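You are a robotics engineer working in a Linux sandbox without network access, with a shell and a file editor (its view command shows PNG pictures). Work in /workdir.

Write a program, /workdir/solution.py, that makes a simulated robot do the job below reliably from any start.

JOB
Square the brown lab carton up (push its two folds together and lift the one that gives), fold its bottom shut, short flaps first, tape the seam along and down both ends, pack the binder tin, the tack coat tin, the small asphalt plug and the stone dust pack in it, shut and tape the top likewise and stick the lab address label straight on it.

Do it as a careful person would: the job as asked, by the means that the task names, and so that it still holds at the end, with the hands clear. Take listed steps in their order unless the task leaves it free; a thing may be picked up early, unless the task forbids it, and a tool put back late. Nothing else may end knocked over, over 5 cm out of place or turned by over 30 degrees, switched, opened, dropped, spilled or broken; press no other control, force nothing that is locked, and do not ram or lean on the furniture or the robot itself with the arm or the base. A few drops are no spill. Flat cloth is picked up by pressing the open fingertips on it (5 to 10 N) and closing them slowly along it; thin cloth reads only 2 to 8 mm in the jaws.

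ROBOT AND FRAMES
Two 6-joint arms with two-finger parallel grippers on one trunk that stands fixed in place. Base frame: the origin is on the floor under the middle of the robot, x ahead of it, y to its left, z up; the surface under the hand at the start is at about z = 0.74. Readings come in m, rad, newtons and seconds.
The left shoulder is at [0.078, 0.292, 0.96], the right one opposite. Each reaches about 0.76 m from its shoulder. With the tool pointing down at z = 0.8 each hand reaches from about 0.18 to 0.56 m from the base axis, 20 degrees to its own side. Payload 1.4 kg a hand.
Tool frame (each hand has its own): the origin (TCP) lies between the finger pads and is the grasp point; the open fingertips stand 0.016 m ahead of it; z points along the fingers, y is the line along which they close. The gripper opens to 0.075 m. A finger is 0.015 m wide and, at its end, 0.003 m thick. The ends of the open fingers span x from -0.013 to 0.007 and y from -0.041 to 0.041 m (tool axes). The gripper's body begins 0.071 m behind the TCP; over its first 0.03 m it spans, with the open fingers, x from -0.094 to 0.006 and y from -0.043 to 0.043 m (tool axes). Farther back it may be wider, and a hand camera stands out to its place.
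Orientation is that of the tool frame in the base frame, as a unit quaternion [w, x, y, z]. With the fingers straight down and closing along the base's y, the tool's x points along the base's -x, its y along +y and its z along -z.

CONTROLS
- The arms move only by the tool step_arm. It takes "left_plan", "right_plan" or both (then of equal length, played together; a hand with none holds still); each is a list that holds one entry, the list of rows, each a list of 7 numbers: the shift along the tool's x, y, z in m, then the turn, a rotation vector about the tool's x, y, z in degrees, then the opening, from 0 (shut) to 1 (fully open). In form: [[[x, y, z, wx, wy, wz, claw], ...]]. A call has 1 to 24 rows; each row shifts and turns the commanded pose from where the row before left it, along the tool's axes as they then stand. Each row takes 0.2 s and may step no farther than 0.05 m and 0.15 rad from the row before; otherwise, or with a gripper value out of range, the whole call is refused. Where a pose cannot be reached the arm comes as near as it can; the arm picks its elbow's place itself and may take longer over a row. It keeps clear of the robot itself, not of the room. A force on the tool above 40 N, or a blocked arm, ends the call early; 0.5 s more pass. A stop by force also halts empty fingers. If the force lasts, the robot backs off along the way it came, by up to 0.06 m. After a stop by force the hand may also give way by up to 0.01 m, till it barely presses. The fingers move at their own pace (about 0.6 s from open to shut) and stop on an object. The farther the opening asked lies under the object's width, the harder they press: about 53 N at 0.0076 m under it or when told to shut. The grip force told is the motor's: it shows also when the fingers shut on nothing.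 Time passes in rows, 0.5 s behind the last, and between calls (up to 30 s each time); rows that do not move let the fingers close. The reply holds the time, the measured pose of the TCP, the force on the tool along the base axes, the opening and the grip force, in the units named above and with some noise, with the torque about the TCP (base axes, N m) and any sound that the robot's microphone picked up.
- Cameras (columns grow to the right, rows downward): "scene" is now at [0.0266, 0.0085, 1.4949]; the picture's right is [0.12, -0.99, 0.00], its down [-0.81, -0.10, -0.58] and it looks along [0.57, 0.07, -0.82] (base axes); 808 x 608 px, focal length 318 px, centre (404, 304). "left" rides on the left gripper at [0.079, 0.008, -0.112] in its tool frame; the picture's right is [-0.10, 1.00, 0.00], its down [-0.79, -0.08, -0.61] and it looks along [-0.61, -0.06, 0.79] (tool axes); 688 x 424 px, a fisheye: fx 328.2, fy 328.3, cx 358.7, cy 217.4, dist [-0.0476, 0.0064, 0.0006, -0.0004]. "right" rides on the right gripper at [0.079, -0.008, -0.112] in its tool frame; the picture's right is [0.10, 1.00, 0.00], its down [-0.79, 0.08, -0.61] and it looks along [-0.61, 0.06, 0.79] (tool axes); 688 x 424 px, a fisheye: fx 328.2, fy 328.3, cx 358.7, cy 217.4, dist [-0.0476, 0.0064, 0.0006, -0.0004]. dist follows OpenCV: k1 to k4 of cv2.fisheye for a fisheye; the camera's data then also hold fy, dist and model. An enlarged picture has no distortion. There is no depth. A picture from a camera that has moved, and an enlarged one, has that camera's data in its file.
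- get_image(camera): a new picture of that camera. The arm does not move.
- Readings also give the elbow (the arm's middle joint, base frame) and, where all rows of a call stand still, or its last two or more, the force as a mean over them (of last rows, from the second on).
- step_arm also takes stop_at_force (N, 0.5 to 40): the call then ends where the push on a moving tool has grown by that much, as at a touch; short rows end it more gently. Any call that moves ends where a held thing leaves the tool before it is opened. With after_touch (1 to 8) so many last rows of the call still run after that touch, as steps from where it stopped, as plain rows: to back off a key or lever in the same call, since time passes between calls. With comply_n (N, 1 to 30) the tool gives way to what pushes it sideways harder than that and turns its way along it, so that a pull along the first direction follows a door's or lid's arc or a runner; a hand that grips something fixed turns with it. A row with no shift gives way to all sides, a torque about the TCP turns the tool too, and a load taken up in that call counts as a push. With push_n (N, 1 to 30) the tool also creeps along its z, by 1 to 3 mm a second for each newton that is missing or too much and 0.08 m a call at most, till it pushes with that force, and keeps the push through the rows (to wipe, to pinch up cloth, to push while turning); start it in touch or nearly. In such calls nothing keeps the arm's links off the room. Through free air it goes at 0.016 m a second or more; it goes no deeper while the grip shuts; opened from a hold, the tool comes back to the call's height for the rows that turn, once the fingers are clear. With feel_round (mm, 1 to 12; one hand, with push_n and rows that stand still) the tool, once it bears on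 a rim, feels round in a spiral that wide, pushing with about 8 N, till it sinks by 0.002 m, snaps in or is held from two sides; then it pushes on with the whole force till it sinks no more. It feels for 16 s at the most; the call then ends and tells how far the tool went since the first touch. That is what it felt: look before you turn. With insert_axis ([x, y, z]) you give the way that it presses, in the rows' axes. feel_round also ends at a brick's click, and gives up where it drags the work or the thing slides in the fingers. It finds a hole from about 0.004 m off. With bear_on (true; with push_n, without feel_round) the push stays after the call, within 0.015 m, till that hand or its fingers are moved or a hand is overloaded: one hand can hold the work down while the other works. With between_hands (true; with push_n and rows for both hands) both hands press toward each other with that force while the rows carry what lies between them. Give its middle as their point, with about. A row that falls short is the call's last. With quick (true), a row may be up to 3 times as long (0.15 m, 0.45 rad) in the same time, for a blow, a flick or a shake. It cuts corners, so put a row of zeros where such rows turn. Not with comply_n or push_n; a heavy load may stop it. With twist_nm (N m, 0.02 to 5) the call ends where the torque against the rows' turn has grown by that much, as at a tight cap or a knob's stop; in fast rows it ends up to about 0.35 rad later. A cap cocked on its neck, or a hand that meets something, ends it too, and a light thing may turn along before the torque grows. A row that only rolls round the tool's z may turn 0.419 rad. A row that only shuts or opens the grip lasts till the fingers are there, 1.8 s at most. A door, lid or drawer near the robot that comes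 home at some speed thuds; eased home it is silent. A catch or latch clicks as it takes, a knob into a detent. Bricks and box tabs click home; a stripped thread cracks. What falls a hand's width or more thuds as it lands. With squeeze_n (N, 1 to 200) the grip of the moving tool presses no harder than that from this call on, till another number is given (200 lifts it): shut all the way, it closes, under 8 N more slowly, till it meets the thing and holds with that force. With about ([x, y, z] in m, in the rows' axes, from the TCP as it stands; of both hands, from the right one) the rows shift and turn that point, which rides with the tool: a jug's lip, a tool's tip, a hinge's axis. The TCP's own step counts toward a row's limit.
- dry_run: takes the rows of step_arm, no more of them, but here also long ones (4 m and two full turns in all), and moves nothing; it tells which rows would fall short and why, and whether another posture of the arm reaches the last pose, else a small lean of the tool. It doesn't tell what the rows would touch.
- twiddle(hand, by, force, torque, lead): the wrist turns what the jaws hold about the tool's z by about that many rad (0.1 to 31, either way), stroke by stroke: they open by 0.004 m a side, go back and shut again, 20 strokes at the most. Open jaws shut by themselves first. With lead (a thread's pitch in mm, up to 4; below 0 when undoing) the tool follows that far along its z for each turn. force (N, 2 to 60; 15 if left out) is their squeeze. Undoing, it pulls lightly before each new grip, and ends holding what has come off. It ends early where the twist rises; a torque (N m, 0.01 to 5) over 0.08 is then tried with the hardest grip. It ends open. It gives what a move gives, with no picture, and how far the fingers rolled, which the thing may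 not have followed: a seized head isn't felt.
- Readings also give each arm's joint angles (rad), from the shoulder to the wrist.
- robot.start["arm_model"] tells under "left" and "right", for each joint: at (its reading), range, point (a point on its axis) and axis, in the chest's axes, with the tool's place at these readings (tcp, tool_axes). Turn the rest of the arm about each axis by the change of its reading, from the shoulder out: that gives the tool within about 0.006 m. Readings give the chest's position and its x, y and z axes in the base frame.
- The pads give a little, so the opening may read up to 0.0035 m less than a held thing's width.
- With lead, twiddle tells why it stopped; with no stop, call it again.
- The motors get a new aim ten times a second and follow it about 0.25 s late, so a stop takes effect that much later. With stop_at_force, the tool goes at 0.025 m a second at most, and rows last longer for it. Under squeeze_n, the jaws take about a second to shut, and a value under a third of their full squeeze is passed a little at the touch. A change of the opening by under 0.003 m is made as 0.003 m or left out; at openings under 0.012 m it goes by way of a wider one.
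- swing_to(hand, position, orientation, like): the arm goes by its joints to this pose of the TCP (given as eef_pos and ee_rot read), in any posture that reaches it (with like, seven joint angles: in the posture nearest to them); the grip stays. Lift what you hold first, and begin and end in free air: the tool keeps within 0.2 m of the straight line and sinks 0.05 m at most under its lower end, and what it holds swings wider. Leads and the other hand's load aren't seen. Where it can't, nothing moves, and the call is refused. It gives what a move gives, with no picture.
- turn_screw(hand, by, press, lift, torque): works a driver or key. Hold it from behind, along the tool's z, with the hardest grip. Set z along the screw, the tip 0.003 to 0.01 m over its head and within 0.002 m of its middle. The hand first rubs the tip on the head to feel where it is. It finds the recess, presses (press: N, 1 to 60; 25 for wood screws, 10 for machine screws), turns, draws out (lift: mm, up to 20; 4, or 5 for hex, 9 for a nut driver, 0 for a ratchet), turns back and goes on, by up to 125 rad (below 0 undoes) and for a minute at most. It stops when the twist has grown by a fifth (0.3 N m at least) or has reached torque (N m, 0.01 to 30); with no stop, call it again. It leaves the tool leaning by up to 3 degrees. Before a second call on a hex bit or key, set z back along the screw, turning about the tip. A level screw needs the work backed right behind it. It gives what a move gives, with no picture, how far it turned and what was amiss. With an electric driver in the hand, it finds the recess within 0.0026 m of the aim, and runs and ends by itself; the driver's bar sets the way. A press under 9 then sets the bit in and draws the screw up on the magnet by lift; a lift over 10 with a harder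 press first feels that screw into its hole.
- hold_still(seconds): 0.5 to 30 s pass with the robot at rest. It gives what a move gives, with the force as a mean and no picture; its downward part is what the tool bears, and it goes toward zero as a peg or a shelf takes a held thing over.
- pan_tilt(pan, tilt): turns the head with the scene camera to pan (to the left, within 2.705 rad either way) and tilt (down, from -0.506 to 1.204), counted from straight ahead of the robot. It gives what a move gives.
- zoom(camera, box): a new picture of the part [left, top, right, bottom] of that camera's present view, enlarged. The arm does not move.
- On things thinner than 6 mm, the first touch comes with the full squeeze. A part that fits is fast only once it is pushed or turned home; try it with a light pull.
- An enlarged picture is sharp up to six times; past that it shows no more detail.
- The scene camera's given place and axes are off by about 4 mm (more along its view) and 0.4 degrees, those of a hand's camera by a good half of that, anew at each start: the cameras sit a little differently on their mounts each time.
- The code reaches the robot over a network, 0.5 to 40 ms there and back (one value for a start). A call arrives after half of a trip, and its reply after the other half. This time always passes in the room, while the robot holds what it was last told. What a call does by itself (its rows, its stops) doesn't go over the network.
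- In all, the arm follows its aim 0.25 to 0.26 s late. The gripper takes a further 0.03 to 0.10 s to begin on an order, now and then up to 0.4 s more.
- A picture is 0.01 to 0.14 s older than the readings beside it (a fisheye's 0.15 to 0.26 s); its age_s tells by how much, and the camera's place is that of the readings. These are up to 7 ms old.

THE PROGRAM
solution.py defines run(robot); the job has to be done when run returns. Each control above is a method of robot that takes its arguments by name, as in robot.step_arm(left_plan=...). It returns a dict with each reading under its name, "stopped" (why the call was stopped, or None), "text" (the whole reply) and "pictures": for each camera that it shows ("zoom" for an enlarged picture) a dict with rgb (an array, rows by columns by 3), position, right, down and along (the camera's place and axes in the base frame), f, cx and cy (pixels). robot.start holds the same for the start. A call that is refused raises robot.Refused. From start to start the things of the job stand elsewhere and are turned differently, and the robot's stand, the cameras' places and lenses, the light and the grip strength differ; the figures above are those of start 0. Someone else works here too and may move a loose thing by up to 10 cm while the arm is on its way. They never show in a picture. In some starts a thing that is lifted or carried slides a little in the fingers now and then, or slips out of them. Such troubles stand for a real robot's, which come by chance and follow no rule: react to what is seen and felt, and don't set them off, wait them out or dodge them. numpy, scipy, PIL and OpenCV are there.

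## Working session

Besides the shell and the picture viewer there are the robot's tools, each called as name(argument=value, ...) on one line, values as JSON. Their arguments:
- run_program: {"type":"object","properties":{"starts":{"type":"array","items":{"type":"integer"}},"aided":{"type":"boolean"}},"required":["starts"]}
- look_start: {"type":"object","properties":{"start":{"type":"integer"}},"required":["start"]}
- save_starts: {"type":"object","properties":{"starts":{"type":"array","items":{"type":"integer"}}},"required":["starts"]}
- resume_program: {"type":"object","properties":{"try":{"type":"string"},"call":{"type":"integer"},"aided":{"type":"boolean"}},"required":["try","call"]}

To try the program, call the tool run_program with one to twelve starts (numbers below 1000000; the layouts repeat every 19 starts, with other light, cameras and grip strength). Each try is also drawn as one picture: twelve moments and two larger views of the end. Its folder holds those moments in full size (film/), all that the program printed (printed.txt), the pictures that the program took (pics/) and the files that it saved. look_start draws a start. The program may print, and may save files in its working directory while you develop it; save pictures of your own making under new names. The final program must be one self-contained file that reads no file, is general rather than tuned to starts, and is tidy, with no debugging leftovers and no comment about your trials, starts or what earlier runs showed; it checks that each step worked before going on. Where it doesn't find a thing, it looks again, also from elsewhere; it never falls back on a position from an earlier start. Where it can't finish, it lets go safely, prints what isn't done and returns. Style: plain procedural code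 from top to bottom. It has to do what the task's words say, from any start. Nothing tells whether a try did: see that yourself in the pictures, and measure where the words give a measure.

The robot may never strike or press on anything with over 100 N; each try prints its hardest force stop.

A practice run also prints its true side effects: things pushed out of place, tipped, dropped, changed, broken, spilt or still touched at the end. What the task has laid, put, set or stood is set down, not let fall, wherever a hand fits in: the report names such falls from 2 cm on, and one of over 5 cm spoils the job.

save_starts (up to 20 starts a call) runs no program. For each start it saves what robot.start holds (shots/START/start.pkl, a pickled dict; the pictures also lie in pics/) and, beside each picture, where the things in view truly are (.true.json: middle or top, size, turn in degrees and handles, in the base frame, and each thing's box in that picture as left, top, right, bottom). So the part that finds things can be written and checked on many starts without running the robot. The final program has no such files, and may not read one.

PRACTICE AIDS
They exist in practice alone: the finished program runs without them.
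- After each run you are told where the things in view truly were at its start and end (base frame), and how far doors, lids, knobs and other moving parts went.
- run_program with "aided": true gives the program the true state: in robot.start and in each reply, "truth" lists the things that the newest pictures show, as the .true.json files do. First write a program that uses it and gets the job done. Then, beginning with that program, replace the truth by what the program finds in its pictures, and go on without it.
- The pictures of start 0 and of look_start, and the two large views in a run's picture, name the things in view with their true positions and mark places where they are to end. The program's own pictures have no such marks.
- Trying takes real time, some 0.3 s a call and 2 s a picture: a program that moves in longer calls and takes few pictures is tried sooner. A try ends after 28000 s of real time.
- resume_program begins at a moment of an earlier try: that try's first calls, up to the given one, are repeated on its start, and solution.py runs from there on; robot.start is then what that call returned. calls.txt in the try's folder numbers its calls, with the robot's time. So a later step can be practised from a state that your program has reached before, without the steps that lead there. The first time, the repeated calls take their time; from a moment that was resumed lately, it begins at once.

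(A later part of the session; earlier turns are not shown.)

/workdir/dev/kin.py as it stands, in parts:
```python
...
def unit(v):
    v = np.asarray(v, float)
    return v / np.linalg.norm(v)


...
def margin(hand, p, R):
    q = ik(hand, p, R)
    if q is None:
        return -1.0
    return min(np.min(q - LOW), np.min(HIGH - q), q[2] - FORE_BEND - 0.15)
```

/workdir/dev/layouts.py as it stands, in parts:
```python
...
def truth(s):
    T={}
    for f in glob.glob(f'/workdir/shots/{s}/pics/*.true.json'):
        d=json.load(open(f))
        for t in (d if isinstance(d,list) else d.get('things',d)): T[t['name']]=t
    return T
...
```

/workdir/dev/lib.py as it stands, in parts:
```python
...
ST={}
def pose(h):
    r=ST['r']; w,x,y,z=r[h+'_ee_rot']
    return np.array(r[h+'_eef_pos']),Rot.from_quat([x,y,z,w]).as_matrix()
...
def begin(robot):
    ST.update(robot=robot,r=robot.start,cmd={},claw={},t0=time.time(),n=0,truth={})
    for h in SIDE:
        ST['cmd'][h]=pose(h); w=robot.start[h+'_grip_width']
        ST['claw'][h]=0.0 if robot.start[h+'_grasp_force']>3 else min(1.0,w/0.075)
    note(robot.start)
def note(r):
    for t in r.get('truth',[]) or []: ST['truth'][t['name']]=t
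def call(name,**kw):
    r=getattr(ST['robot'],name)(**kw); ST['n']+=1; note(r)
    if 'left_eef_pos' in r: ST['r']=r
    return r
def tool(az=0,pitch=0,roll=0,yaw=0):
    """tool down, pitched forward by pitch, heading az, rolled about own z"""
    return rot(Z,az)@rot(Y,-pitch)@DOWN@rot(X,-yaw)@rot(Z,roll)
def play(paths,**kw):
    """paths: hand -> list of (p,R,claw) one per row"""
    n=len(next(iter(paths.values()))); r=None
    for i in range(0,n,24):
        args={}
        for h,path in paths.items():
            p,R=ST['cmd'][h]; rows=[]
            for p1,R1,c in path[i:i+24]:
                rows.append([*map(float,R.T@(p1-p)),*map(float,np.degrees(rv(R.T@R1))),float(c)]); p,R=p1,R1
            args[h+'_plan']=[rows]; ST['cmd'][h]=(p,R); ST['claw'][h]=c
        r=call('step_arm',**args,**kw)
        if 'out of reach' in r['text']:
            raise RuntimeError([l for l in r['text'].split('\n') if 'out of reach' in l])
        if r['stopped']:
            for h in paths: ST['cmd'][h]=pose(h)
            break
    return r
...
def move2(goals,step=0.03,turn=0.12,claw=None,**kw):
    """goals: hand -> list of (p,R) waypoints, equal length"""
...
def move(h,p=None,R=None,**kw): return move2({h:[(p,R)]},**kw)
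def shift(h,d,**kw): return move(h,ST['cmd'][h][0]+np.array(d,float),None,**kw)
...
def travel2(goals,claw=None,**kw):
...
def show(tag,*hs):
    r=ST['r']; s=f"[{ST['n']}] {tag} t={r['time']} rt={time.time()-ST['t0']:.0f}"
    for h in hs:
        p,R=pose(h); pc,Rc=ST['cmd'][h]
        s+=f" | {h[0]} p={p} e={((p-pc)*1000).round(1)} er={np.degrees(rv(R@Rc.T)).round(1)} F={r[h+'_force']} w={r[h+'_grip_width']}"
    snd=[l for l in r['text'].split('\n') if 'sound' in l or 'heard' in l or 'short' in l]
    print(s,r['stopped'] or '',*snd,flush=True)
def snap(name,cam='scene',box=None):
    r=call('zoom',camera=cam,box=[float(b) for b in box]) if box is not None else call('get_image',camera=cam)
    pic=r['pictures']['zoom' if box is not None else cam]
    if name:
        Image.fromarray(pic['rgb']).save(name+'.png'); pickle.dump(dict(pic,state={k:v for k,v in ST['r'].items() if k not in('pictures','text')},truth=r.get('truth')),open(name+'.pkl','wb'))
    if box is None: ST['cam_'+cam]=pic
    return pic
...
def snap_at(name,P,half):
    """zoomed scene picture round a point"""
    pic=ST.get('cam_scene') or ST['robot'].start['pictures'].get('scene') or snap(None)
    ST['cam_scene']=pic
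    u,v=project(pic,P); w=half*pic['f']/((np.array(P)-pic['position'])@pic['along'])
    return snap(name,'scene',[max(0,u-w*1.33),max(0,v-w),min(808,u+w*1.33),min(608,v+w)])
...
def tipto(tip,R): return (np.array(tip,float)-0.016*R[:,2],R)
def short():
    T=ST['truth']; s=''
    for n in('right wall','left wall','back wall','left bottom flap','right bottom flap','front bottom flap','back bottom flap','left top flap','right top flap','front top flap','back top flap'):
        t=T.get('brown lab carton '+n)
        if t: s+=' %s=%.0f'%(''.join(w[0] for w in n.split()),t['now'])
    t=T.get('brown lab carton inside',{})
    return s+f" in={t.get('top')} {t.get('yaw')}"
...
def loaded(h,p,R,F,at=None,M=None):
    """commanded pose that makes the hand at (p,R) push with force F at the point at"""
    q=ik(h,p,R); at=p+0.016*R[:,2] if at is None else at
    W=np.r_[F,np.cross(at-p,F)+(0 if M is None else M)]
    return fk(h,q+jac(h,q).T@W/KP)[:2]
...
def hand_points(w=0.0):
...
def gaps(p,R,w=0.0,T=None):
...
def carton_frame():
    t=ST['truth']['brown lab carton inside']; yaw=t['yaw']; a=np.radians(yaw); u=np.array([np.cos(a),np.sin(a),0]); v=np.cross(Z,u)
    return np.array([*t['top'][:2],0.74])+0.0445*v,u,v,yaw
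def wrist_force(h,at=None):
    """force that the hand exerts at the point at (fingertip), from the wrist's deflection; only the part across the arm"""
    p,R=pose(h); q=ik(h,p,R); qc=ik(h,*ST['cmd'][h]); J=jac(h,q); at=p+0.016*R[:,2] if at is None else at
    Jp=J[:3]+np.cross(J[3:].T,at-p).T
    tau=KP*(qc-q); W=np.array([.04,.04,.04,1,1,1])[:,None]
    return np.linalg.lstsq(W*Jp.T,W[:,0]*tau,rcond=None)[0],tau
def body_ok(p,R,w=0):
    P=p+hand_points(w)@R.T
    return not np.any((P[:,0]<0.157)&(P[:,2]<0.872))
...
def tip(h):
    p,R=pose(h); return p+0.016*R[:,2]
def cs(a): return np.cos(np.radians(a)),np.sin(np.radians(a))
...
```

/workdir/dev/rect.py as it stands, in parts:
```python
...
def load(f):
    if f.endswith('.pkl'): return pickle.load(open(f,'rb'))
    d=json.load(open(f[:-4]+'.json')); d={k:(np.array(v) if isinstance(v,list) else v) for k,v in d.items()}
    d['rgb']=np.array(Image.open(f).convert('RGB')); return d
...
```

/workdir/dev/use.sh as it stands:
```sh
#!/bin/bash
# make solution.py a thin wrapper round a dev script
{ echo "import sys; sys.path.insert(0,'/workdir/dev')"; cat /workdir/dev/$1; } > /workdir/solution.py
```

View /workdir/runs/027_start9/film.png

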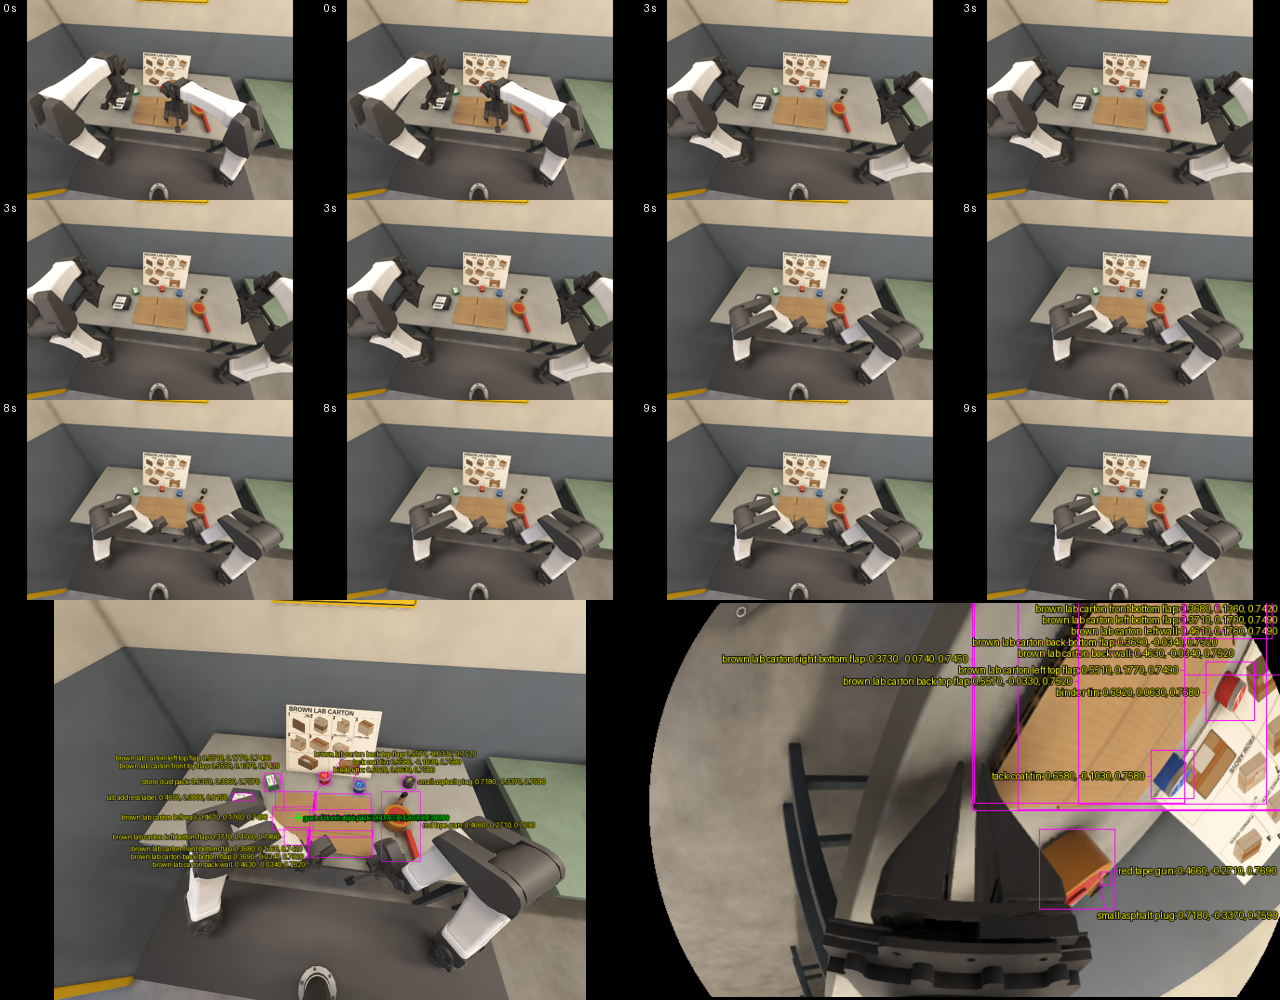

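```bash
cd /workdir; cat > dev/e11.py <<'E'
from lib import *
def run(robot):
    begin(robot); ST['claw']={'left':0,'right':0}
    snap('a','right',[250,100,480,300])
    for k in range(8):
        shift('right',-0.003*Z); show('dn','right'); print('   ',ST['r']['right_wrist_torque'],wrist_force('right')[1].round(2))
        if ST['r']['stopped']: break
    snap('b','right',[250,100,480,300]); print(short())
E
dev/use.sh e11.py
```

```text
(no output)
```

resume_program(try="027_start9", call=4, aided=true)

```text
start 9: the program ran to its end; ended at 12 s after 7 calls; force stops 1, the hardest at 41 N; side effects: none; picture: runs/028_start9/film.png
truly, at the start (base frame, m): binder tin middle [0.692, 0.063, 0.758], turned -178.0 degrees; brown lab carton inside top [0.415, 0.135, 0.828], turned -90.0 degrees; tack coat tin middle [0.658, -0.103, 0.758], turned 163.0 degrees; small asphalt plug middle [0.718, -0.337, 0.759], turned -10.0 degrees; stone dust pack middle [0.635, 0.306, 0.757], turned -151.0 degrees; lab address label middle [0.455, 0.38, 0.815], turned -90.0 degrees; brown lab carton back bottom flap middle [0.366, -0.035, 0.752], turned to 0.0 degrees (shut 90.0, open 0.0); brown lab carton back wall middle [0.46, -0.035, 0.752], turned to 178.0 degrees (shut 90.0, open 0.0); brown lab carton left bottom flap middle [0.37, 0.175, 0.749], turned to 0.0 degrees (shut 90.0, open 0.0); brown lab carton front bottom flap middle [0.366, 0.135, 0.742], turned to 0.0 degrees (shut 90.0, open 0.0); brown lab carton left wall middle [0.46, 0.175, 0.749], turned to 2.0 degrees (shut 90.0, open 0.0); label feeder middle [0.481, 0.38, 0.777], turned -90.0 degrees; brown lab carton back top flap middle [0.554, -0.035, 0.752], turned to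 0.0 degrees (shut 90.0, open 0.0); red tape gun middle [0.466, -0.271, 0.769], turned 10.0 degrees; brown lab carton left top flap middle [0.55, 0.175, 0.749], turned to 0.0 degrees (shut 90.0, open 0.0); brown lab carton front top flap middle [0.554, 0.135, 0.742], turned to 0.0 degrees (shut 90.0, open 0.0)
truly, at the end (base frame, m): binder tin middle [0.692, 0.063, 0.758], turned -178.0 degrees; brown lab carton inside top [0.417, 0.136, 0.828], turned -90.0 degrees; tack coat tin middle [0.658, -0.103, 0.758], turned 163.0 degrees; small asphalt plug middle [0.718, -0.337, 0.759], turned -10.0 degrees; stone dust pack middle [0.635, 0.306, 0.757], turned -151.0 degrees; lab address label middle [0.455, 0.38, 0.815], turned -90.0 degrees; brown lab carton front bottom flap middle [0.368, 0.136, 0.742], turned to 0.0 degrees (shut 90.0, open 0.0); brown lab carton left bottom flap middle [0.371, 0.176, 0.749], turned to 0.0 degrees (shut 90.0, open 0.0); brown lab carton right bottom flap middle [0.373, -0.074, 0.745], turned to -0.0 degrees (shut 90.0, open 0.0); brown lab carton back bottom flap middle [0.369, -0.034, 0.752], turned to -0.1 degrees (shut 90.0, open 0.0); brown lab carton left wall middle [0.461, 0.177, 0.749], turned to 2.0 degrees (shut 90.0, open 0.0); brown lab carton back wall middle [0.463, -0.033, 0.752], turned to 178.0 degrees (shut 90.0, open 0.0); red tape gun middle [0.466, -0.271, 0.769], turned 10.0 degrees; brown lab carton front top flap middle [0.555, 0.137, 0.742], turned to 0.0 degrees (shut 90.0, open 0.0); brown lab carton left top flap middle [0.551, 0.177, 0.749], turned to 0.0 degrees (shut 90.0, open 0.0); brown lab carton back top flap middle [0.557, -0.033, 0.752], turned to 0.0 degrees (shut 90.0, open 0.0)
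truly, parts that move: brown lab carton back bottom flap turns from 90 (shut) to 0 (open) degrees: 0 at the start, -0.1 to 0 on the way, -0.1 at the end; brown lab carton back wall turns from 90 (shut) to 0 (open) degrees: 178 at the start, 178 to 178 on the way, 178 at the end; brown lab carton left bottom flap turns from 90 (shut) to 0 (open) degrees: 0 at the start, 0 to 0 on the way, 0 at the end; brown lab carton front bottom flap turns from 90 (shut) to 0 (open) degrees: 0 at the start, 0 to 0 on the way, 0 at the end; brown lab carton left wall turns from 90 (shut) to 0 (open) degrees: 2 at the start, 2 to 2 on the way, 2 at the end; brown lab carton back top flap turns from 90 (shut) to 0 (open) degrees: 0 at the start, 0 to 0 on the way, 0 at the end; brown lab carton left top flap turns from 90 (shut) to 0 (open) degrees: 0 at the start, 0 to 0 on the way, 0 at the end; brown lab carton front top flap turns from 90 (shut) to 0 (open) degrees: 0 at the start, 0 to 0 on the way, 0 at the end
[2] dn t=8.9 rt=4 | r p=[ 0.2994 -0.1313  0.764 ] e=[ 0.1 -0.1  2.6] er=[ 0.1 -0.1  0. ] F=[-3.2, -1.6, 8.3] w=0.0 
    [-0.08, 0.05, -0.03] [ 0.11  1.32 -0.05 -0.14 -0.01  0.01]
[3] dn t=9.7 rt=5 | r p=[ 0.2992 -0.1312  0.7636] e=[-0.1  0.   5.2] er=[ 0.5 -0.5  0.1] F=[-7.2, -4.3, 16.4] w=0.0 
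    [-0.14, 0.16, 0.0] [ 0.18  2.37 -0.77 -0.07 -0.04  0.03]
[4] dn t=10.4 rt=7 | r p=[ 0.2989 -0.1308  0.7631] e=[-0.4  0.4  7.7] er=[ 0.5 -0.5  0.1] F=[-10.5, -7.8, 26.5] w=0.0 
    [-0.25, 0.28, 0.04] [-0.02  3.73 -0.73 -0.25 -0.03  0.01]
[5] dn t=11.2 rt=8 | r p=[ 0.299  -0.1317  0.7629] e=[-0.3 -0.5 10.5] er=[ 0.8 -1.1  0.1] F=[-12.4, -8.3, 28.2] w=0.0 
    [-0.25, 0.27, 0.02] [ 0.16  4.84 -1.71 -0.14 -0.02  0.03]
[6] dn t=12.1 rt=10 | r p=[ 0.3018 -0.1287  0.7673] e=[0. 0. 0.] er=[0. 0. 0.] F=[-1.4, -2.5, 4.2] w=0.0099 stopped in row 1 (right hand): the force on the tool passed its limit at 41 N (the readings are from after the stop); the commanded pose is now the measured one
    [-0.13, 0.05, 0.0] [0. 0. 0. 0. 0. 0.]
 lw=2 bw=178 lbf=0 rbf=-0 fbf=0 bbf=-0 ltf=0 ftf=0 btf=0 in=[0.417, 0.136, 0.828] -90.0
```

```bash
cd /workdir
cat >> dev/lib.py <<'E'
def touch(h,d,force=10,step=0.002):
    """move by d until contact; returns measured TCP at contact or None"""
    p,R=ST['cmd'][h]; d=np.array(d,float); n=int(np.ceil(np.linalg.norm(d)/step))
    r=play({h:[(p+d*(i+1)/n,R,ST['claw'][h]) for i in range(n)]},stop_at_force=force)
    if r['stopped']: ST['last_stop']=r['stopped']; return pose(h)[0]
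E
cat > dev/e9.py <<'E'
from lib import *
def run(robot):
    begin(robot)
    travel2({'left':[([0.3,0.4,1.0],tool(0))],'right':[([0.3,-0.4,1.0],tool(0))]},claw=0)
    snap(None); c,u,v,yaw=carton_frame(); F=np.array([u,v,Z])
    e=c+0.02*u-0.1355*v
    RL=tool(yaw+90,25,90); y=RL[:,1]*np.sign(RL[2,1])
    far=lambda P: tipto(P-0.003*y,RL)   # far edge of the tip at P
    RR=tool(yaw+90+8,32,76); K=c+0.265*u-0.1355*v; yr=RR[:,1]*np.sign(RR[2,1]); farR=lambda P: tipto(P-0.003*yr,RR)
    travel2({'right':[farR(K-0.02*v+0.15*Z),farR(K-0.02*v+0.03*Z)],'left':[far(e-0.012*v+0.15*Z),far(e-0.012*v+0.03*Z)]},claw=0)
    move2({'right':[farR(K-0.02*v+0.015*Z)],'left':[far(e-0.012*v+0.015*Z)]},step=0.01)
    zr=touch('right',-0.03*Z); show('t','right'); print(ST['r']['text'][:700])
    dz=zr[2]-farR(K+0.003*Z)[0][2]
    z0=touch('left',-0.03*Z)[2]; show('t','left'); print(dz,F@(tip('left')-e))
    for k in range(6):
        shift('left',(z0+0.006-pose('left')[0][2])*Z); print('rise',pose('left')[0][2]-z0)
        if abs(z0+0.006-pose('left')[0][2])<0.001: break
    for d in(0.012,0.006,0.004):
        shift('left',d*v,step=0.003); f,tau=wrist_force('left'); snap(None)
        print((F@f).round(1),tau[3:].round(2),F@(tip('left')-e),short()[-40:])
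    p,R=pose('left'); p=p*[1,1,0]+(z0+0.003)*Z
    move('left',*loaded('left',p,R,-12*Z),step=0.004); f,tau=wrist_force('left'); snap(None); print('pin',(F@f).round(1),F@(tip('left')-e),short())
    snap('a','left',[250,100,480,300])
    c,u,v,yaw=carton_frame(); K=c+0.265*u-0.1355*v+dz*Z
    for a in(2,5,9,14,20):
        t=K+0.17*(cs(a)[0]-1)*u+(0.17*cs(a)[1]-0.003)*Z+0.001*v
        move('right',*loaded('right',*farR(t),2*v+(2*Z if a>2 else 0)),step=0.004); f,tau=wrist_force('right'); snap(None)
        print(a,(F@f).round(1),ST['r']['right_force'],F@(tip('right')-K),short())
    snap_at('b',c+0.085*u,0.25)
E
dev/use.sh e9.py
```

```text
(no output)
```

run_program(starts=[9], aided=true)

```text
start 9: the program ran to its end; ended at 29 s after 28 calls; force stops 0; side effects: none; picture: runs/029_start9/film.png
truly, at the start (base frame, m): binder tin middle [0.692, 0.063, 0.758], turned -178.0 degrees; brown lab carton inside top [0.415, 0.135, 0.828], turned -90.0 degrees; tack coat tin middle [0.658, -0.103, 0.758], turned 163.0 degrees; small asphalt plug middle [0.718, -0.337, 0.759], turned -10.0 degrees; stone dust pack middle [0.635, 0.306, 0.757], turned -151.0 degrees; lab address label middle [0.455, 0.38, 0.815], turned -90.0 degrees; brown lab carton back bottom flap middle [0.366, -0.035, 0.752], turned to 0.0 degrees (shut 90.0, open 0.0); brown lab carton back wall middle [0.46, -0.035, 0.752], turned to 178.0 degrees (shut 90.0, open 0.0); brown lab carton left bottom flap middle [0.37, 0.175, 0.749], turned to 0.0 degrees (shut 90.0, open 0.0); brown lab carton front bottom flap middle [0.366, 0.135, 0.742], turned to 0.0 degrees (shut 90.0, open 0.0); brown lab carton left wall middle [0.46, 0.175, 0.749], turned to 2.0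 degrees (shut 90.0, open 0.0); label feeder middle [0.481, 0.38, 0.777], turned -90.0 degrees; brown lab carton back top flap middle [0.554, -0.035, 0.752], turned to 0.0 degrees (shut 90.0, open 0.0); red tape gun middle [0.466, -0.271, 0.769], turned 10.0 degrees; brown lab carton left top flap middle [0.55, 0.175, 0.749], turned to 0.0 degrees (shut 90.0, open 0.0); brown lab carton front top flap middle [0.554, 0.135, 0.742], turned to 0.0 degrees (shut 90.0, open 0.0)
truly, at the end (base frame, m): brown lab carton middle [0.462, 0.141, 0.742], turned -88.0 degrees; binder tin middle [0.692, 0.063, 0.758], turned -178.0 degrees; brown lab carton inside top [0.418, 0.139, 0.829], turned -88.0 degrees; tack coat tin middle [0.658, -0.103, 0.758], turned 163.0 degrees; small asphalt plug middle [0.718, -0.337, 0.759], turned -10.0 degrees; stone dust pack middle [0.635, 0.306, 0.757], turned -151.0 degrees; lab address label middle [0.455, 0.38, 0.815], turned -90.0 degrees; brown lab carton front bottom flap middle [0.369, 0.137, 0.742], turned to -0.1 degrees (shut 90.0, open 0.0); brown lab carton left bottom flap middle [0.371, 0.178, 0.749], turned to 0.2 degrees (shut 90.0, open 0.0); brown lab carton right bottom flap middle [0.381, -0.072, 0.745], turned to -0.0 degrees (shut 90.0, open 0.0); brown lab carton back bottom flap middle [0.376, -0.032, 0.752], turned to -0.7 degrees (shut 90.0, open 0.0); brown lab carton left wall middle [0.461, 0.181, 0.749], turned to 2.0 degrees (shut 90.0, open 0.0); brown lab carton back wall middle [0.469, -0.029, 0.752], turned to 178.0 degrees (shut 90.0, open 0.0); red tape gun middle [0.466, -0.271, 0.769], turned 10.0 degrees; brown lab carton front top flap middle [0.556, 0.145, 0.742], turned to 0.4 degrees (shut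 90.0, open 0.0); brown lab carton left top flap middle [0.551, 0.185, 0.749], turned to 0.0 degrees (shut 90.0, open 0.0)
truly, parts that move: brown lab carton back bottom flap turns from 90 (shut) to 0 (open) degrees: 0 at the start, -3.4 to 0.5 on the way, -0.7 at the end; brown lab carton back wall turns from 90 (shut) to 0 (open) degrees: 178 at the start, 169.5 to 178 on the way, 178 at the end; brown lab carton left bottom flap turns from 90 (shut) to 0 (open) degrees: 0 at the start, 0 to 0.2 on the way, 0.2 at the end; brown lab carton front bottom flap turns from 90 (shut) to 0 (open) degrees: 0 at the start, -2 to 0 on the way, -0.1 at the end; brown lab carton left wall turns from 90 (shut) to 0 (open) degrees: 2 at the start, 2 to 10.5 on the way, 2 at the end; brown lab carton back top flap turns from 90 (shut) to 0 (open) degrees: 0 at the start, 0 to 0.2 on the way, 0.2 at the end; brown lab carton left top flap turns from 90 (shut) to 0 (open) degrees: 0 at the start, 0 to 0 on the way, 0 at the end; brown lab carton front top flap turns from 90 (shut) to 0 (open) degrees: 0 at the start, 0 to 0.5 on the way, 0.4 at the end
 t t=9.3 rt=16 | r p=[ 0.2928 -0.1318  0.7644] e=[0. 0. 0.] er=[0. 0. 0.] F=[-1.6, 0.0, 1.2] w=0.0 stopped in row 4 (right hand): the force on the tool changed by as much as was asked; the commanded pose now lies on the row's line, as far along as the tool got
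time: 9.3
left_eef_pos: [0.3023, 0.1138, 0.7699]
left_ee_rot: [0.155, 0.688, 0.693, 0.152]
left_force: [-0.4, 0.3, -0.9]
left_wrist_torque: [0.02, 0.02, 0.01]
left_grip_width: 0.0
left_grasp_force: 42.0
left_joint angles: [0.929, 0.415, 0.0, 2.375, 0.075, 1.915, -0.684]
left_elbow: [0.1361, 0.199, 1.2021]
right_eef_pos: [0.2928, -0.1318, 0.7644]
right_ee_rot: [0.205, 0.538, 0.797, 0.185]
right_force: [-1.6, 0.0, 1.2]
right_wrist_torque: [-0.04, -0.02, 0.01]
right_grip_width: 0.0
right_grasp_force: 40.8
right_joint angles: [0.623, 0.246, 0.0, 2.826, -0.436, 1.822, 1.745]
right_elbow: [0.1289, -0.2508, 1.2159]
right joints allow a turn about the tool's z of: [0.175, -0.175]
chest position: [0.
[6] t t=12.1 rt=20 | l p=[0.3021 0.1146 0.7575] e=[0. 0. 0.] er=[0. 0. 0.] F=[0.0, -0.4, 0.4] w=0.0 stopped in row 11 (left hand): the force on the tool changed by as much as was asked; the commanded pose now lies on the row's line, as far along as the tool got
0.009373765653567512 [ 0.0003 -0.0151  0.003 ]
rise 0.0041000000000001036
rise 0.006000000000000005
[-0.3 -0.5  0.4] [0.13 0.01 0.  ] [-0.0006 -0.004   0.0107] f=0 btf=0 in=[0.415, 0.135, 0.828] -90.0
[-0.3 -0.8  0.7] [0.15 0.01 0.01] [-0.0004  0.002   0.0102] f=0 btf=0 in=[0.416, 0.135, 0.828] -90.0
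[-0.2 -0.3  0.8] [0.07 0.06 0.03] [-0.0004  0.0044  0.0091] f=0 btf=0 in=[0.418, 0.135, 0.828] -90.0
pin [ -0.6   1.  -11.6] [ 0.0001 -0.0007  0.003 ]  lw=2 bw=178 lbf=0 fbf=-0 bbf=0 ltf=0 ftf=0 btf=0 in=[0.418, 0.135, 0.829] -90.0
2 [-1.5  3.9 -4.8] [-4.5, 0.0, 3.8] [ 0.001  -0.0006  0.0037]  lw=2 bw=178 lbf=0 fbf=-0 bbf=0 ltf=0 ftf=0 btf=0 in=[0.417, 0.138, 0.829] -89.0
5 [-0.2  1.5  1.4] [-4.6, -1.7, 0.5] [0.0004 0.0044 0.0136]  lw=4 bw=176 lbf=0 fbf=-0 bbf=-1 ltf=0 ftf=0 btf=0 in=[0.418, 0.139, 0.829] -88.0
9 [0.5 0.6 2.7] [-0.6, -1.2, -4.0] [-0.0014  0.0047  0.0255]  lw=7 bw=173 lbf=0 rbf=-0 fbf=-1 bbf=-2 ltf=0 ftf=0 btf=0 in=[0.418, 0.139, 0.829] -88.0
14 [ 1.1 -0.8  5. ] [-2.1, -1.3, -0.9] [-0.0039  0.005   0.039 ]  lw=10 bw=170 lbf=0 rbf=-0 fbf=-2 bbf=-3 ltf=0 ftf=0 btf=0 in=[0.419, 0.139, 0.83] -88.0
20 [ 0.8 -1.1  2. ] [0.2, -0.3, -1.2] [-0.0156  0.0188  0.0687]  lw=2 bw=178 lbf=0 rbf=-0 fbf=-0 bbf=-1 ltf=0 ftf=0 btf=0 in=[0.418, 0.139, 0.829] -88.0
```

```bash
cd /workdir
cat runs/029_start9/calls.txt | tr '\n' ';'; cat > /tmp/o.py <<'E'
import sys; sys.path.insert(0,'/workdir/dev')
from lib import *
from layouts import truth
EDGES=np.array([[sx,sy*0.364,-1] for sx in(0.155,-0.9) for sy in(1,-1)])
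for s in (9,0,6,11,14,16,7):
    ST['truth']=truth(s); c,u,v,yaw=carton_frame(); best=[]
    for dv in(-0.10,-0.04):
      P=c+0.303*u+dv*v+0.002*Z
      for az in range(0,100,15):
        for pitch in range(0,60,8):
          for roll in range(-120,121,15):
            R=tool(yaw+90+az,pitch,roll); E=EDGES@R.T; over=np.degrees(np.arctan2(-E@u,E[:,2])).max()
            if not -12<over<3: continue
            p,R=tipto(P,R)
            if margin('right',p,R)<0.1 or not body_ok(p,R) or (p+hand_points()@R.T)[:,2].min()<0.735: continue
            best.append((gaps(p,R)['gun'],dv,az,pitch,roll,round(over),round(margin('right',p-0.22*u+0.16*Z,R),2)))
    print(s,sorted(best)[::-1][:3],[b for b in sorted(best)[::-1] if b[1]>-0.05][:2])
E
python3 /tmp/o.py
```

```text
1 2.8 s step_arm;2 2.8 s get_image;3 6.8 s step_arm;4 7.9 s step_arm;5 9.3 s step_arm;6 12.1 s step_arm;7 12.9 s step_arm;8 13.6 s step_arm;9 15.0 s step_arm;10 15.0 s get_image;11 16.0 s step_arm;12 16.0 s get_image;13 17.0 s step_arm;14 17.0 s get_image;15 20.0 s step_arm;16 20.0 s get_image;17 20.1 s zoom;18 22.9 s step_arm;19 22.9 s get_image;20 24.5 s step_arm;21 24.6 s get_image;22 25.9 s step_arm;23 26.0 s get_image;24 27.3 s step_arm;25 27.4 s get_image;26 28.9 s step_arm;27 29.0 s get_image;28 29.0 s zoom;9 [(0.06, -0.1, 30, 48, 15, 2, np.float64(1.02)), (0.045, -0.1, 30, 40, 30, 3, np.float64(1.15)), (0.044, -0.1, 30, 48, 30, -1, np.float64(0.98))] [(0.032, -0.04, 30, 48, 15, 2, np.float64(1.19)), (0.022, -0.04, 45, 48, 15, 1, np.float64(1.18))]
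0 [(0.017, -0.1, 30, 40, 30, 3, np.float64(1.07)), (0.015, -0.1, 90, 40, 0, 2, np.float64(0.93)), (0.014, -0.1, 45, 32, 45, -2, np.float64(1.07))] [(0.013, -0.04, 30, 40, 30, 3, np.float64(1.23)), (0.008, -0.04, 30, 48, 30, -1, np.float64(1.09))]
6 [(-0.014, -0.04, 45, 16, 120, 2, np.float64(0.3)), (-0.016, -0.04, 45, 24, 105, 0, np.float64(0.53)), (-0.018, -0.04, 45, 24, 120, -4, np.float64(0.59))] [(-0.014, -0.04, 45, 16, 120, 2, np.float64(0.3)), (-0.016, -0.04, 45, 24, 105, 0, np.float64(0.53))]
11 [(0.038, -0.04, 90, 48, 15, -4, np.float64(1.28)), (0.035, -0.04, 75, 48, -15, -3, np.float64(1.23)), (0.033, -0.04, 60, 24, 105, -1, np.float64(0.01))] [(0.038, -0.04, 90, 48, 15, -4, np.float64(1.28)), (0.035, -0.04, 75, 48, -15, -3, np.float64(1.23))]
14 [(0.002, -0.04, 90, 48, 15, -4, np.float64(0.73)), (0.002, -0.04, 30, 16, 120, 1, np.float64(-0.2)), (0.001, -0.04, 90, 40, 45, 2, np.float64(0.86))] [(0.002, -0.04, 90, 48, 15, -4, np.float64(0.73)), (0.002, -0.04, 30, 16, 120, 1, np.float64(-0.2))]
16 [(0.032, -0.04, 30, 48, 15, 2, np.float64(1.04)), (0.029, -0.1, 60, 48, 15, -1, np.float64(0.87)), (0.029, -0.1, 15, 32, 105, 3, np.float64(-0.49))] [(0.032, -0.04, 30, 48, 15, 2, np.float64(1.04)), (0.022, -0.04, 45, 48, 15, 1, np.float64(1.01))]
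7 [(0.005, -0.1, 45, 32, 45, -2, np.float64(0.77)), (0.004, -0.1, 30, 40, 30, 3, np.float64(0.58)), (0.002, -0.1, 60, 32, 45, 0, np.float64(0.86))] [(-0.005, -0.04, 30, 40, 30, 3, np.float64(0.77)), (-0.006, -0.04, 30, 48, 30, -1, np.float64(0.61))]
```

```bash
cd /workdir; python3 - <<'E'
s=open('dev/lib.py').read()
s=s.replace("""    note(robot.start)
def note""","""    note(robot.start); ST['V']={}
    if robot.start['time']>0.5:
        import glob,copy
        key=stamp(robot.start)
        for f in sorted(glob.glob('/workdir/runs/*/cmdlog.pkl'))[::-1]:
            try: L=pickle.load(open(f,'rb'))
            except Exception: continue
            if key in L:
                ST['cmd'],ST['claw'],T,ST['V']=pickle.loads(L[key]); ST['truth']={**T,**ST['truth']}; break
        else: print('no command log for this moment')
def stamp(r): return (r['time'],tuple(r['left_eef_pos']),tuple(r['right_eef_pos']))
LOG={}
def log_state():
    LOG[stamp(ST['r'])]=pickle.dumps((ST['cmd'],ST['claw'],ST['truth'],ST['V']))
    if len(LOG)%10==0: save_log()
def save_log():
    if LOG: pickle.dump(LOG,open('cmdlog.pkl','wb'))
import atexit; atexit.register(save_log)
def note""")
s=s.replace("""    r=getattr(ST['robot'],name)(**kw); ST['n']+=1; note(r)
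    if 'left_eef_pos' in r: ST['r']=r
""","""    r=getattr(ST['robot'],name)(**kw); ST['n']+=1; note(r)
    if 'left_eef_pos' in r: ST['r']=r
    log_state()
""")
s=s.replace("""            for h in paths: ST['cmd'][h]=pose(h)
            break""","""            for h in paths: ST['cmd'][h]=pose(h)
            log_state(); break""")
open('dev/lib.py','w').write(s)
E
cat > dev/e12.py <<'E'
from lib import *
def run(robot):
    begin(robot); ST['claw']={'left':0,'right':0}
    snap(None); c,u,v,yaw=carton_frame(); F=np.array([u,v,Z])
    R=tool(yaw+90+40,45,22); H=c+0.125*u-0.06*v+0.004*Z
    shift('right',0.03*Z); travel2({'right':[tipto(H+0.19*u+0.05*Z,R)]})
    move('right',*tipto(H+0.19*u+0.02*Z,R),step=0.01)
    z=touch('right',-0.03*Z); show('t','right'); dz=tip('right')[2]-0.745
    def arc(a,f):
        C=H+0.174*(cs(a)[0]*u+cs(a)[1]*Z)+(dz-0.004)*Z+0.006*u; d=unit(c-0.125*u-0.06*v-C); t=-cs(a)[1]*u+cs(a)[0]*Z
        return loaded('right',*tipto(C,R),f*d+(3 if a>2 else 0)*t)
    for a in(2,5,10,15,20,30,40):
        move('right',*arc(a,5),step=0.005); f,tau=wrist_force('right'); snap(None)
        print(a,(F@f).round(1),F@(tip('right')-H),short())
    snap_at('b',c+0.085*u,0.25)
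    for a in(30,20,10):
        move('right',*arc(a,0),step=0.01); snap(None); print(a,short())
    shift('right',0.04*u); snap(None); print(short())
E
python3 dev/mock.py dev/e12.py 9 2>&1| grep -E "MOCK|Error|limit"; dev/use.sh e12.py
```

```text
(no output)
```

resume_program(try="029_start9", call=16, aided=true)

```text
start 9: the program ran to its end; ended at 45 s after 28 calls; force stops 0; side effects: lc carton front bottom is still touched; picture: runs/030_start9/film.png
truly, at the start (base frame, m): binder tin middle [0.692, 0.063, 0.758], turned -178.0 degrees; brown lab carton inside top [0.415, 0.135, 0.828], turned -90.0 degrees; tack coat tin middle [0.658, -0.103, 0.758], turned 163.0 degrees; small asphalt plug middle [0.718, -0.337, 0.759], turned -10.0 degrees; stone dust pack middle [0.635, 0.306, 0.757], turned -151.0 degrees; lab address label middle [0.455, 0.38, 0.815], turned -90.0 degrees; brown lab carton back bottom flap middle [0.366, -0.035, 0.752], turned to 0.0 degrees (shut 90.0, open 0.0); brown lab carton back wall middle [0.46, -0.035, 0.752], turned to 178.0 degrees (shut 90.0, open 0.0); brown lab carton left bottom flap middle [0.37, 0.175, 0.749], turned to 0.0 degrees (shut 90.0, open 0.0); brown lab carton front bottom flap middle [0.366, 0.135, 0.742], turned to 0.0 degrees (shut 90.0, open 0.0); brown lab carton left wall middle [0.46, 0.175, 0.749], turned to 2.0 degrees (shut 90.0, open 0.0); label feeder middle [0.481, 0.38, 0.777], turned -90.0 degrees; brown lab carton back top flap middle [0.554, -0.035, 0.752], turned to 0.0 degrees (shut 90.0, open 0.0); red tape gun middle [0.466, -0.271, 0.769], turned 10.0 degrees; brown lab carton left top flap middle [0.55, 0.175, 0.749], turned to 0.0 degrees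 (shut 90.0, open 0.0); brown lab carton front top flap middle [0.554, 0.135, 0.742], turned to 0.0 degrees (shut 90.0, open 0.0)
truly, at the end (base frame, m): brown lab carton middle [0.463, 0.135, 0.742], turned -91.0 degrees; binder tin middle [0.692, 0.063, 0.758], turned -178.0 degrees; brown lab carton inside top [0.419, 0.135, 0.828], turned -91.0 degrees; tack coat tin middle [0.658, -0.103, 0.758], turned 163.0 degrees; small asphalt plug middle [0.718, -0.337, 0.759], turned -10.0 degrees; stone dust pack middle [0.635, 0.306, 0.757], turned -151.0 degrees; lab address label middle [0.455, 0.38, 0.815], turned -90.0 degrees; brown lab carton front bottom flap middle [0.369, 0.136, 0.742], turned to -0.0 degrees (shut 90.0, open 0.0); brown lab carton left bottom flap middle [0.374, 0.176, 0.748], turned to 0.2 degrees (shut 90.0, open 0.0); red tape gun middle [0.466, -0.271, 0.769], turned 10.0 degrees; brown lab carton right bottom flap middle [0.371, -0.074, 0.745], turned to -0.0 degrees (shut 90.0, open 0.0); brown lab carton right wall middle [0.461, -0.075, 0.745], turned to 2.0 degrees (shut 90.0, open 0.0); brown lab carton left wall middle [0.464, 0.175, 0.749], turned to 2.0 degrees (shut 90.0, open 0.0); brown lab carton back bottom flap middle [0.368, -0.034, 0.752], turned to 0.0 degrees (shut 90.0, open 0.0); brown lab carton back wall middle [0.462, -0.035, 0.752], turned to 178.0 degrees (shut 90.0, open 0.0); brown lab carton right top flap middle [0.551, -0.076, 0.745], turned to -0.0 degrees (shut 90.0, open 0.0)
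truly, parts that move: brown lab carton back bottom flap turns from 90 (shut) to 0 (open) degrees: 0 at the start, 0 to 0 on the way, 0 at the end; brown lab carton back wall turns from 90 (shut) to 0 (open) degrees: 178 at the start, 178 to 178 on the way, 178 at the end; brown lab carton left bottom flap turns from 90 (shut) to 0 (open) degrees: 0 at the start, 0 to 0.2 on the way, 0.2 at the end; brown lab carton front bottom flap turns from 90 (shut) to 0 (open) degrees: 0 at the start, -0.1 to 0 on the way, -0 at the end; brown lab carton left wall turns from 90 (shut) to 0 (open) degrees: 2 at the start, 2 to 2 on the way, 2 at the end; brown lab carton back top flap turns from 90 (shut) to 0 (open) degrees: 0 at the start, 0 to 0 on the way, 0 at the end; brown lab carton left top flap turns from 90 (shut) to 0 (open) degrees: 0 at the start, 0 to 0 on the way, 0 at the end; brown lab carton front top flap turns from 90 (shut) to 0 (open) degrees: 0 at the start, 0 to 0 on the way, 0 at the end
no command log for this moment
[5] t t=27.7 rt=18 | r p=[ 0.3949 -0.1866  0.7651] e=[0. 0. 0.] er=[0. 0. 0.] F=[0.9, 0.3, 0.8] w=0.0 stopped in row 10 (right hand): the force on the tool changed by as much as was asked; the commanded pose now lies on the row's line, as far along as the tool got
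2 [-1.   0.2  0.1] [ 0.1633 -0.0056  0.0155]  lw=2 bw=178 lbf=0 fbf=-0 bbf=0 ltf=0 ftf=0 btf=0 in=[0.419, 0.135, 0.829] -91.0
5 [-0.1  0.1  1.1] [0.1537 0.0052 0.0373]  lw=2 bw=178 lbf=0 fbf=-0 bbf=0 ltf=0 ftf=0 btf=0 in=[0.419, 0.135, 0.829] -91.0
10 [ 0.4 -0.5  1.2] [0.1508 0.0052 0.0529]  lw=2 bw=178 lbf=0 fbf=-0 bbf=0 ltf=0 ftf=0 btf=0 in=[0.419, 0.135, 0.828] -91.0
15 [ 0.8 -0.4  1. ] [0.146  0.0035 0.0679]  lw=2 bw=178 lbf=0 fbf=-0 bbf=0 ltf=0 ftf=0 btf=0 in=[0.419, 0.135, 0.828] -91.0
20 [ 1.5 -1.1  2.2] [0.1408 0.0029 0.0812]  lw=2 bw=178 lbf=0 fbf=-0 bbf=0 ltf=0 ftf=0 btf=0 in=[0.419, 0.135, 0.828] -91.0
30 [ 2.  -1.5  2.4] [ 0.1263 -0.0002  0.1079]  lw=2 bw=178 lbf=0 fbf=-0 bbf=0 ltf=0 ftf=0 btf=0 in=[0.419, 0.135, 0.828] -91.0
40 [ 0.8 -0.7  1.4] [ 0.1083 -0.002   0.1331]  lw=2 bw=178 lbf=0 fbf=-0 bbf=0 ltf=0 ftf=0 btf=0 in=[0.419, 0.135, 0.828] -91.0
30  lw=2 bw=178 lbf=0 fbf=-0 bbf=0 ltf=0 ftf=0 btf=0 in=[0.419, 0.135, 0.828] -91.0
20  lw=2 bw=178 lbf=0 fbf=-0 bbf=0 ltf=0 ftf=0 btf=0 in=[0.419, 0.135, 0.828] -91.0
10  lw=2 bw=178 lbf=0 fbf=-0 bbf=0 ltf=0 ftf=0 btf=0 in=[0.419, 0.135, 0.828] -91.0
 lw=2 bw=178 lbf=0 fbf=-0 bbf=0 ltf=0 ftf=0 btf=0 in=[0.419, 0.135, 0.828] -91.0
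```

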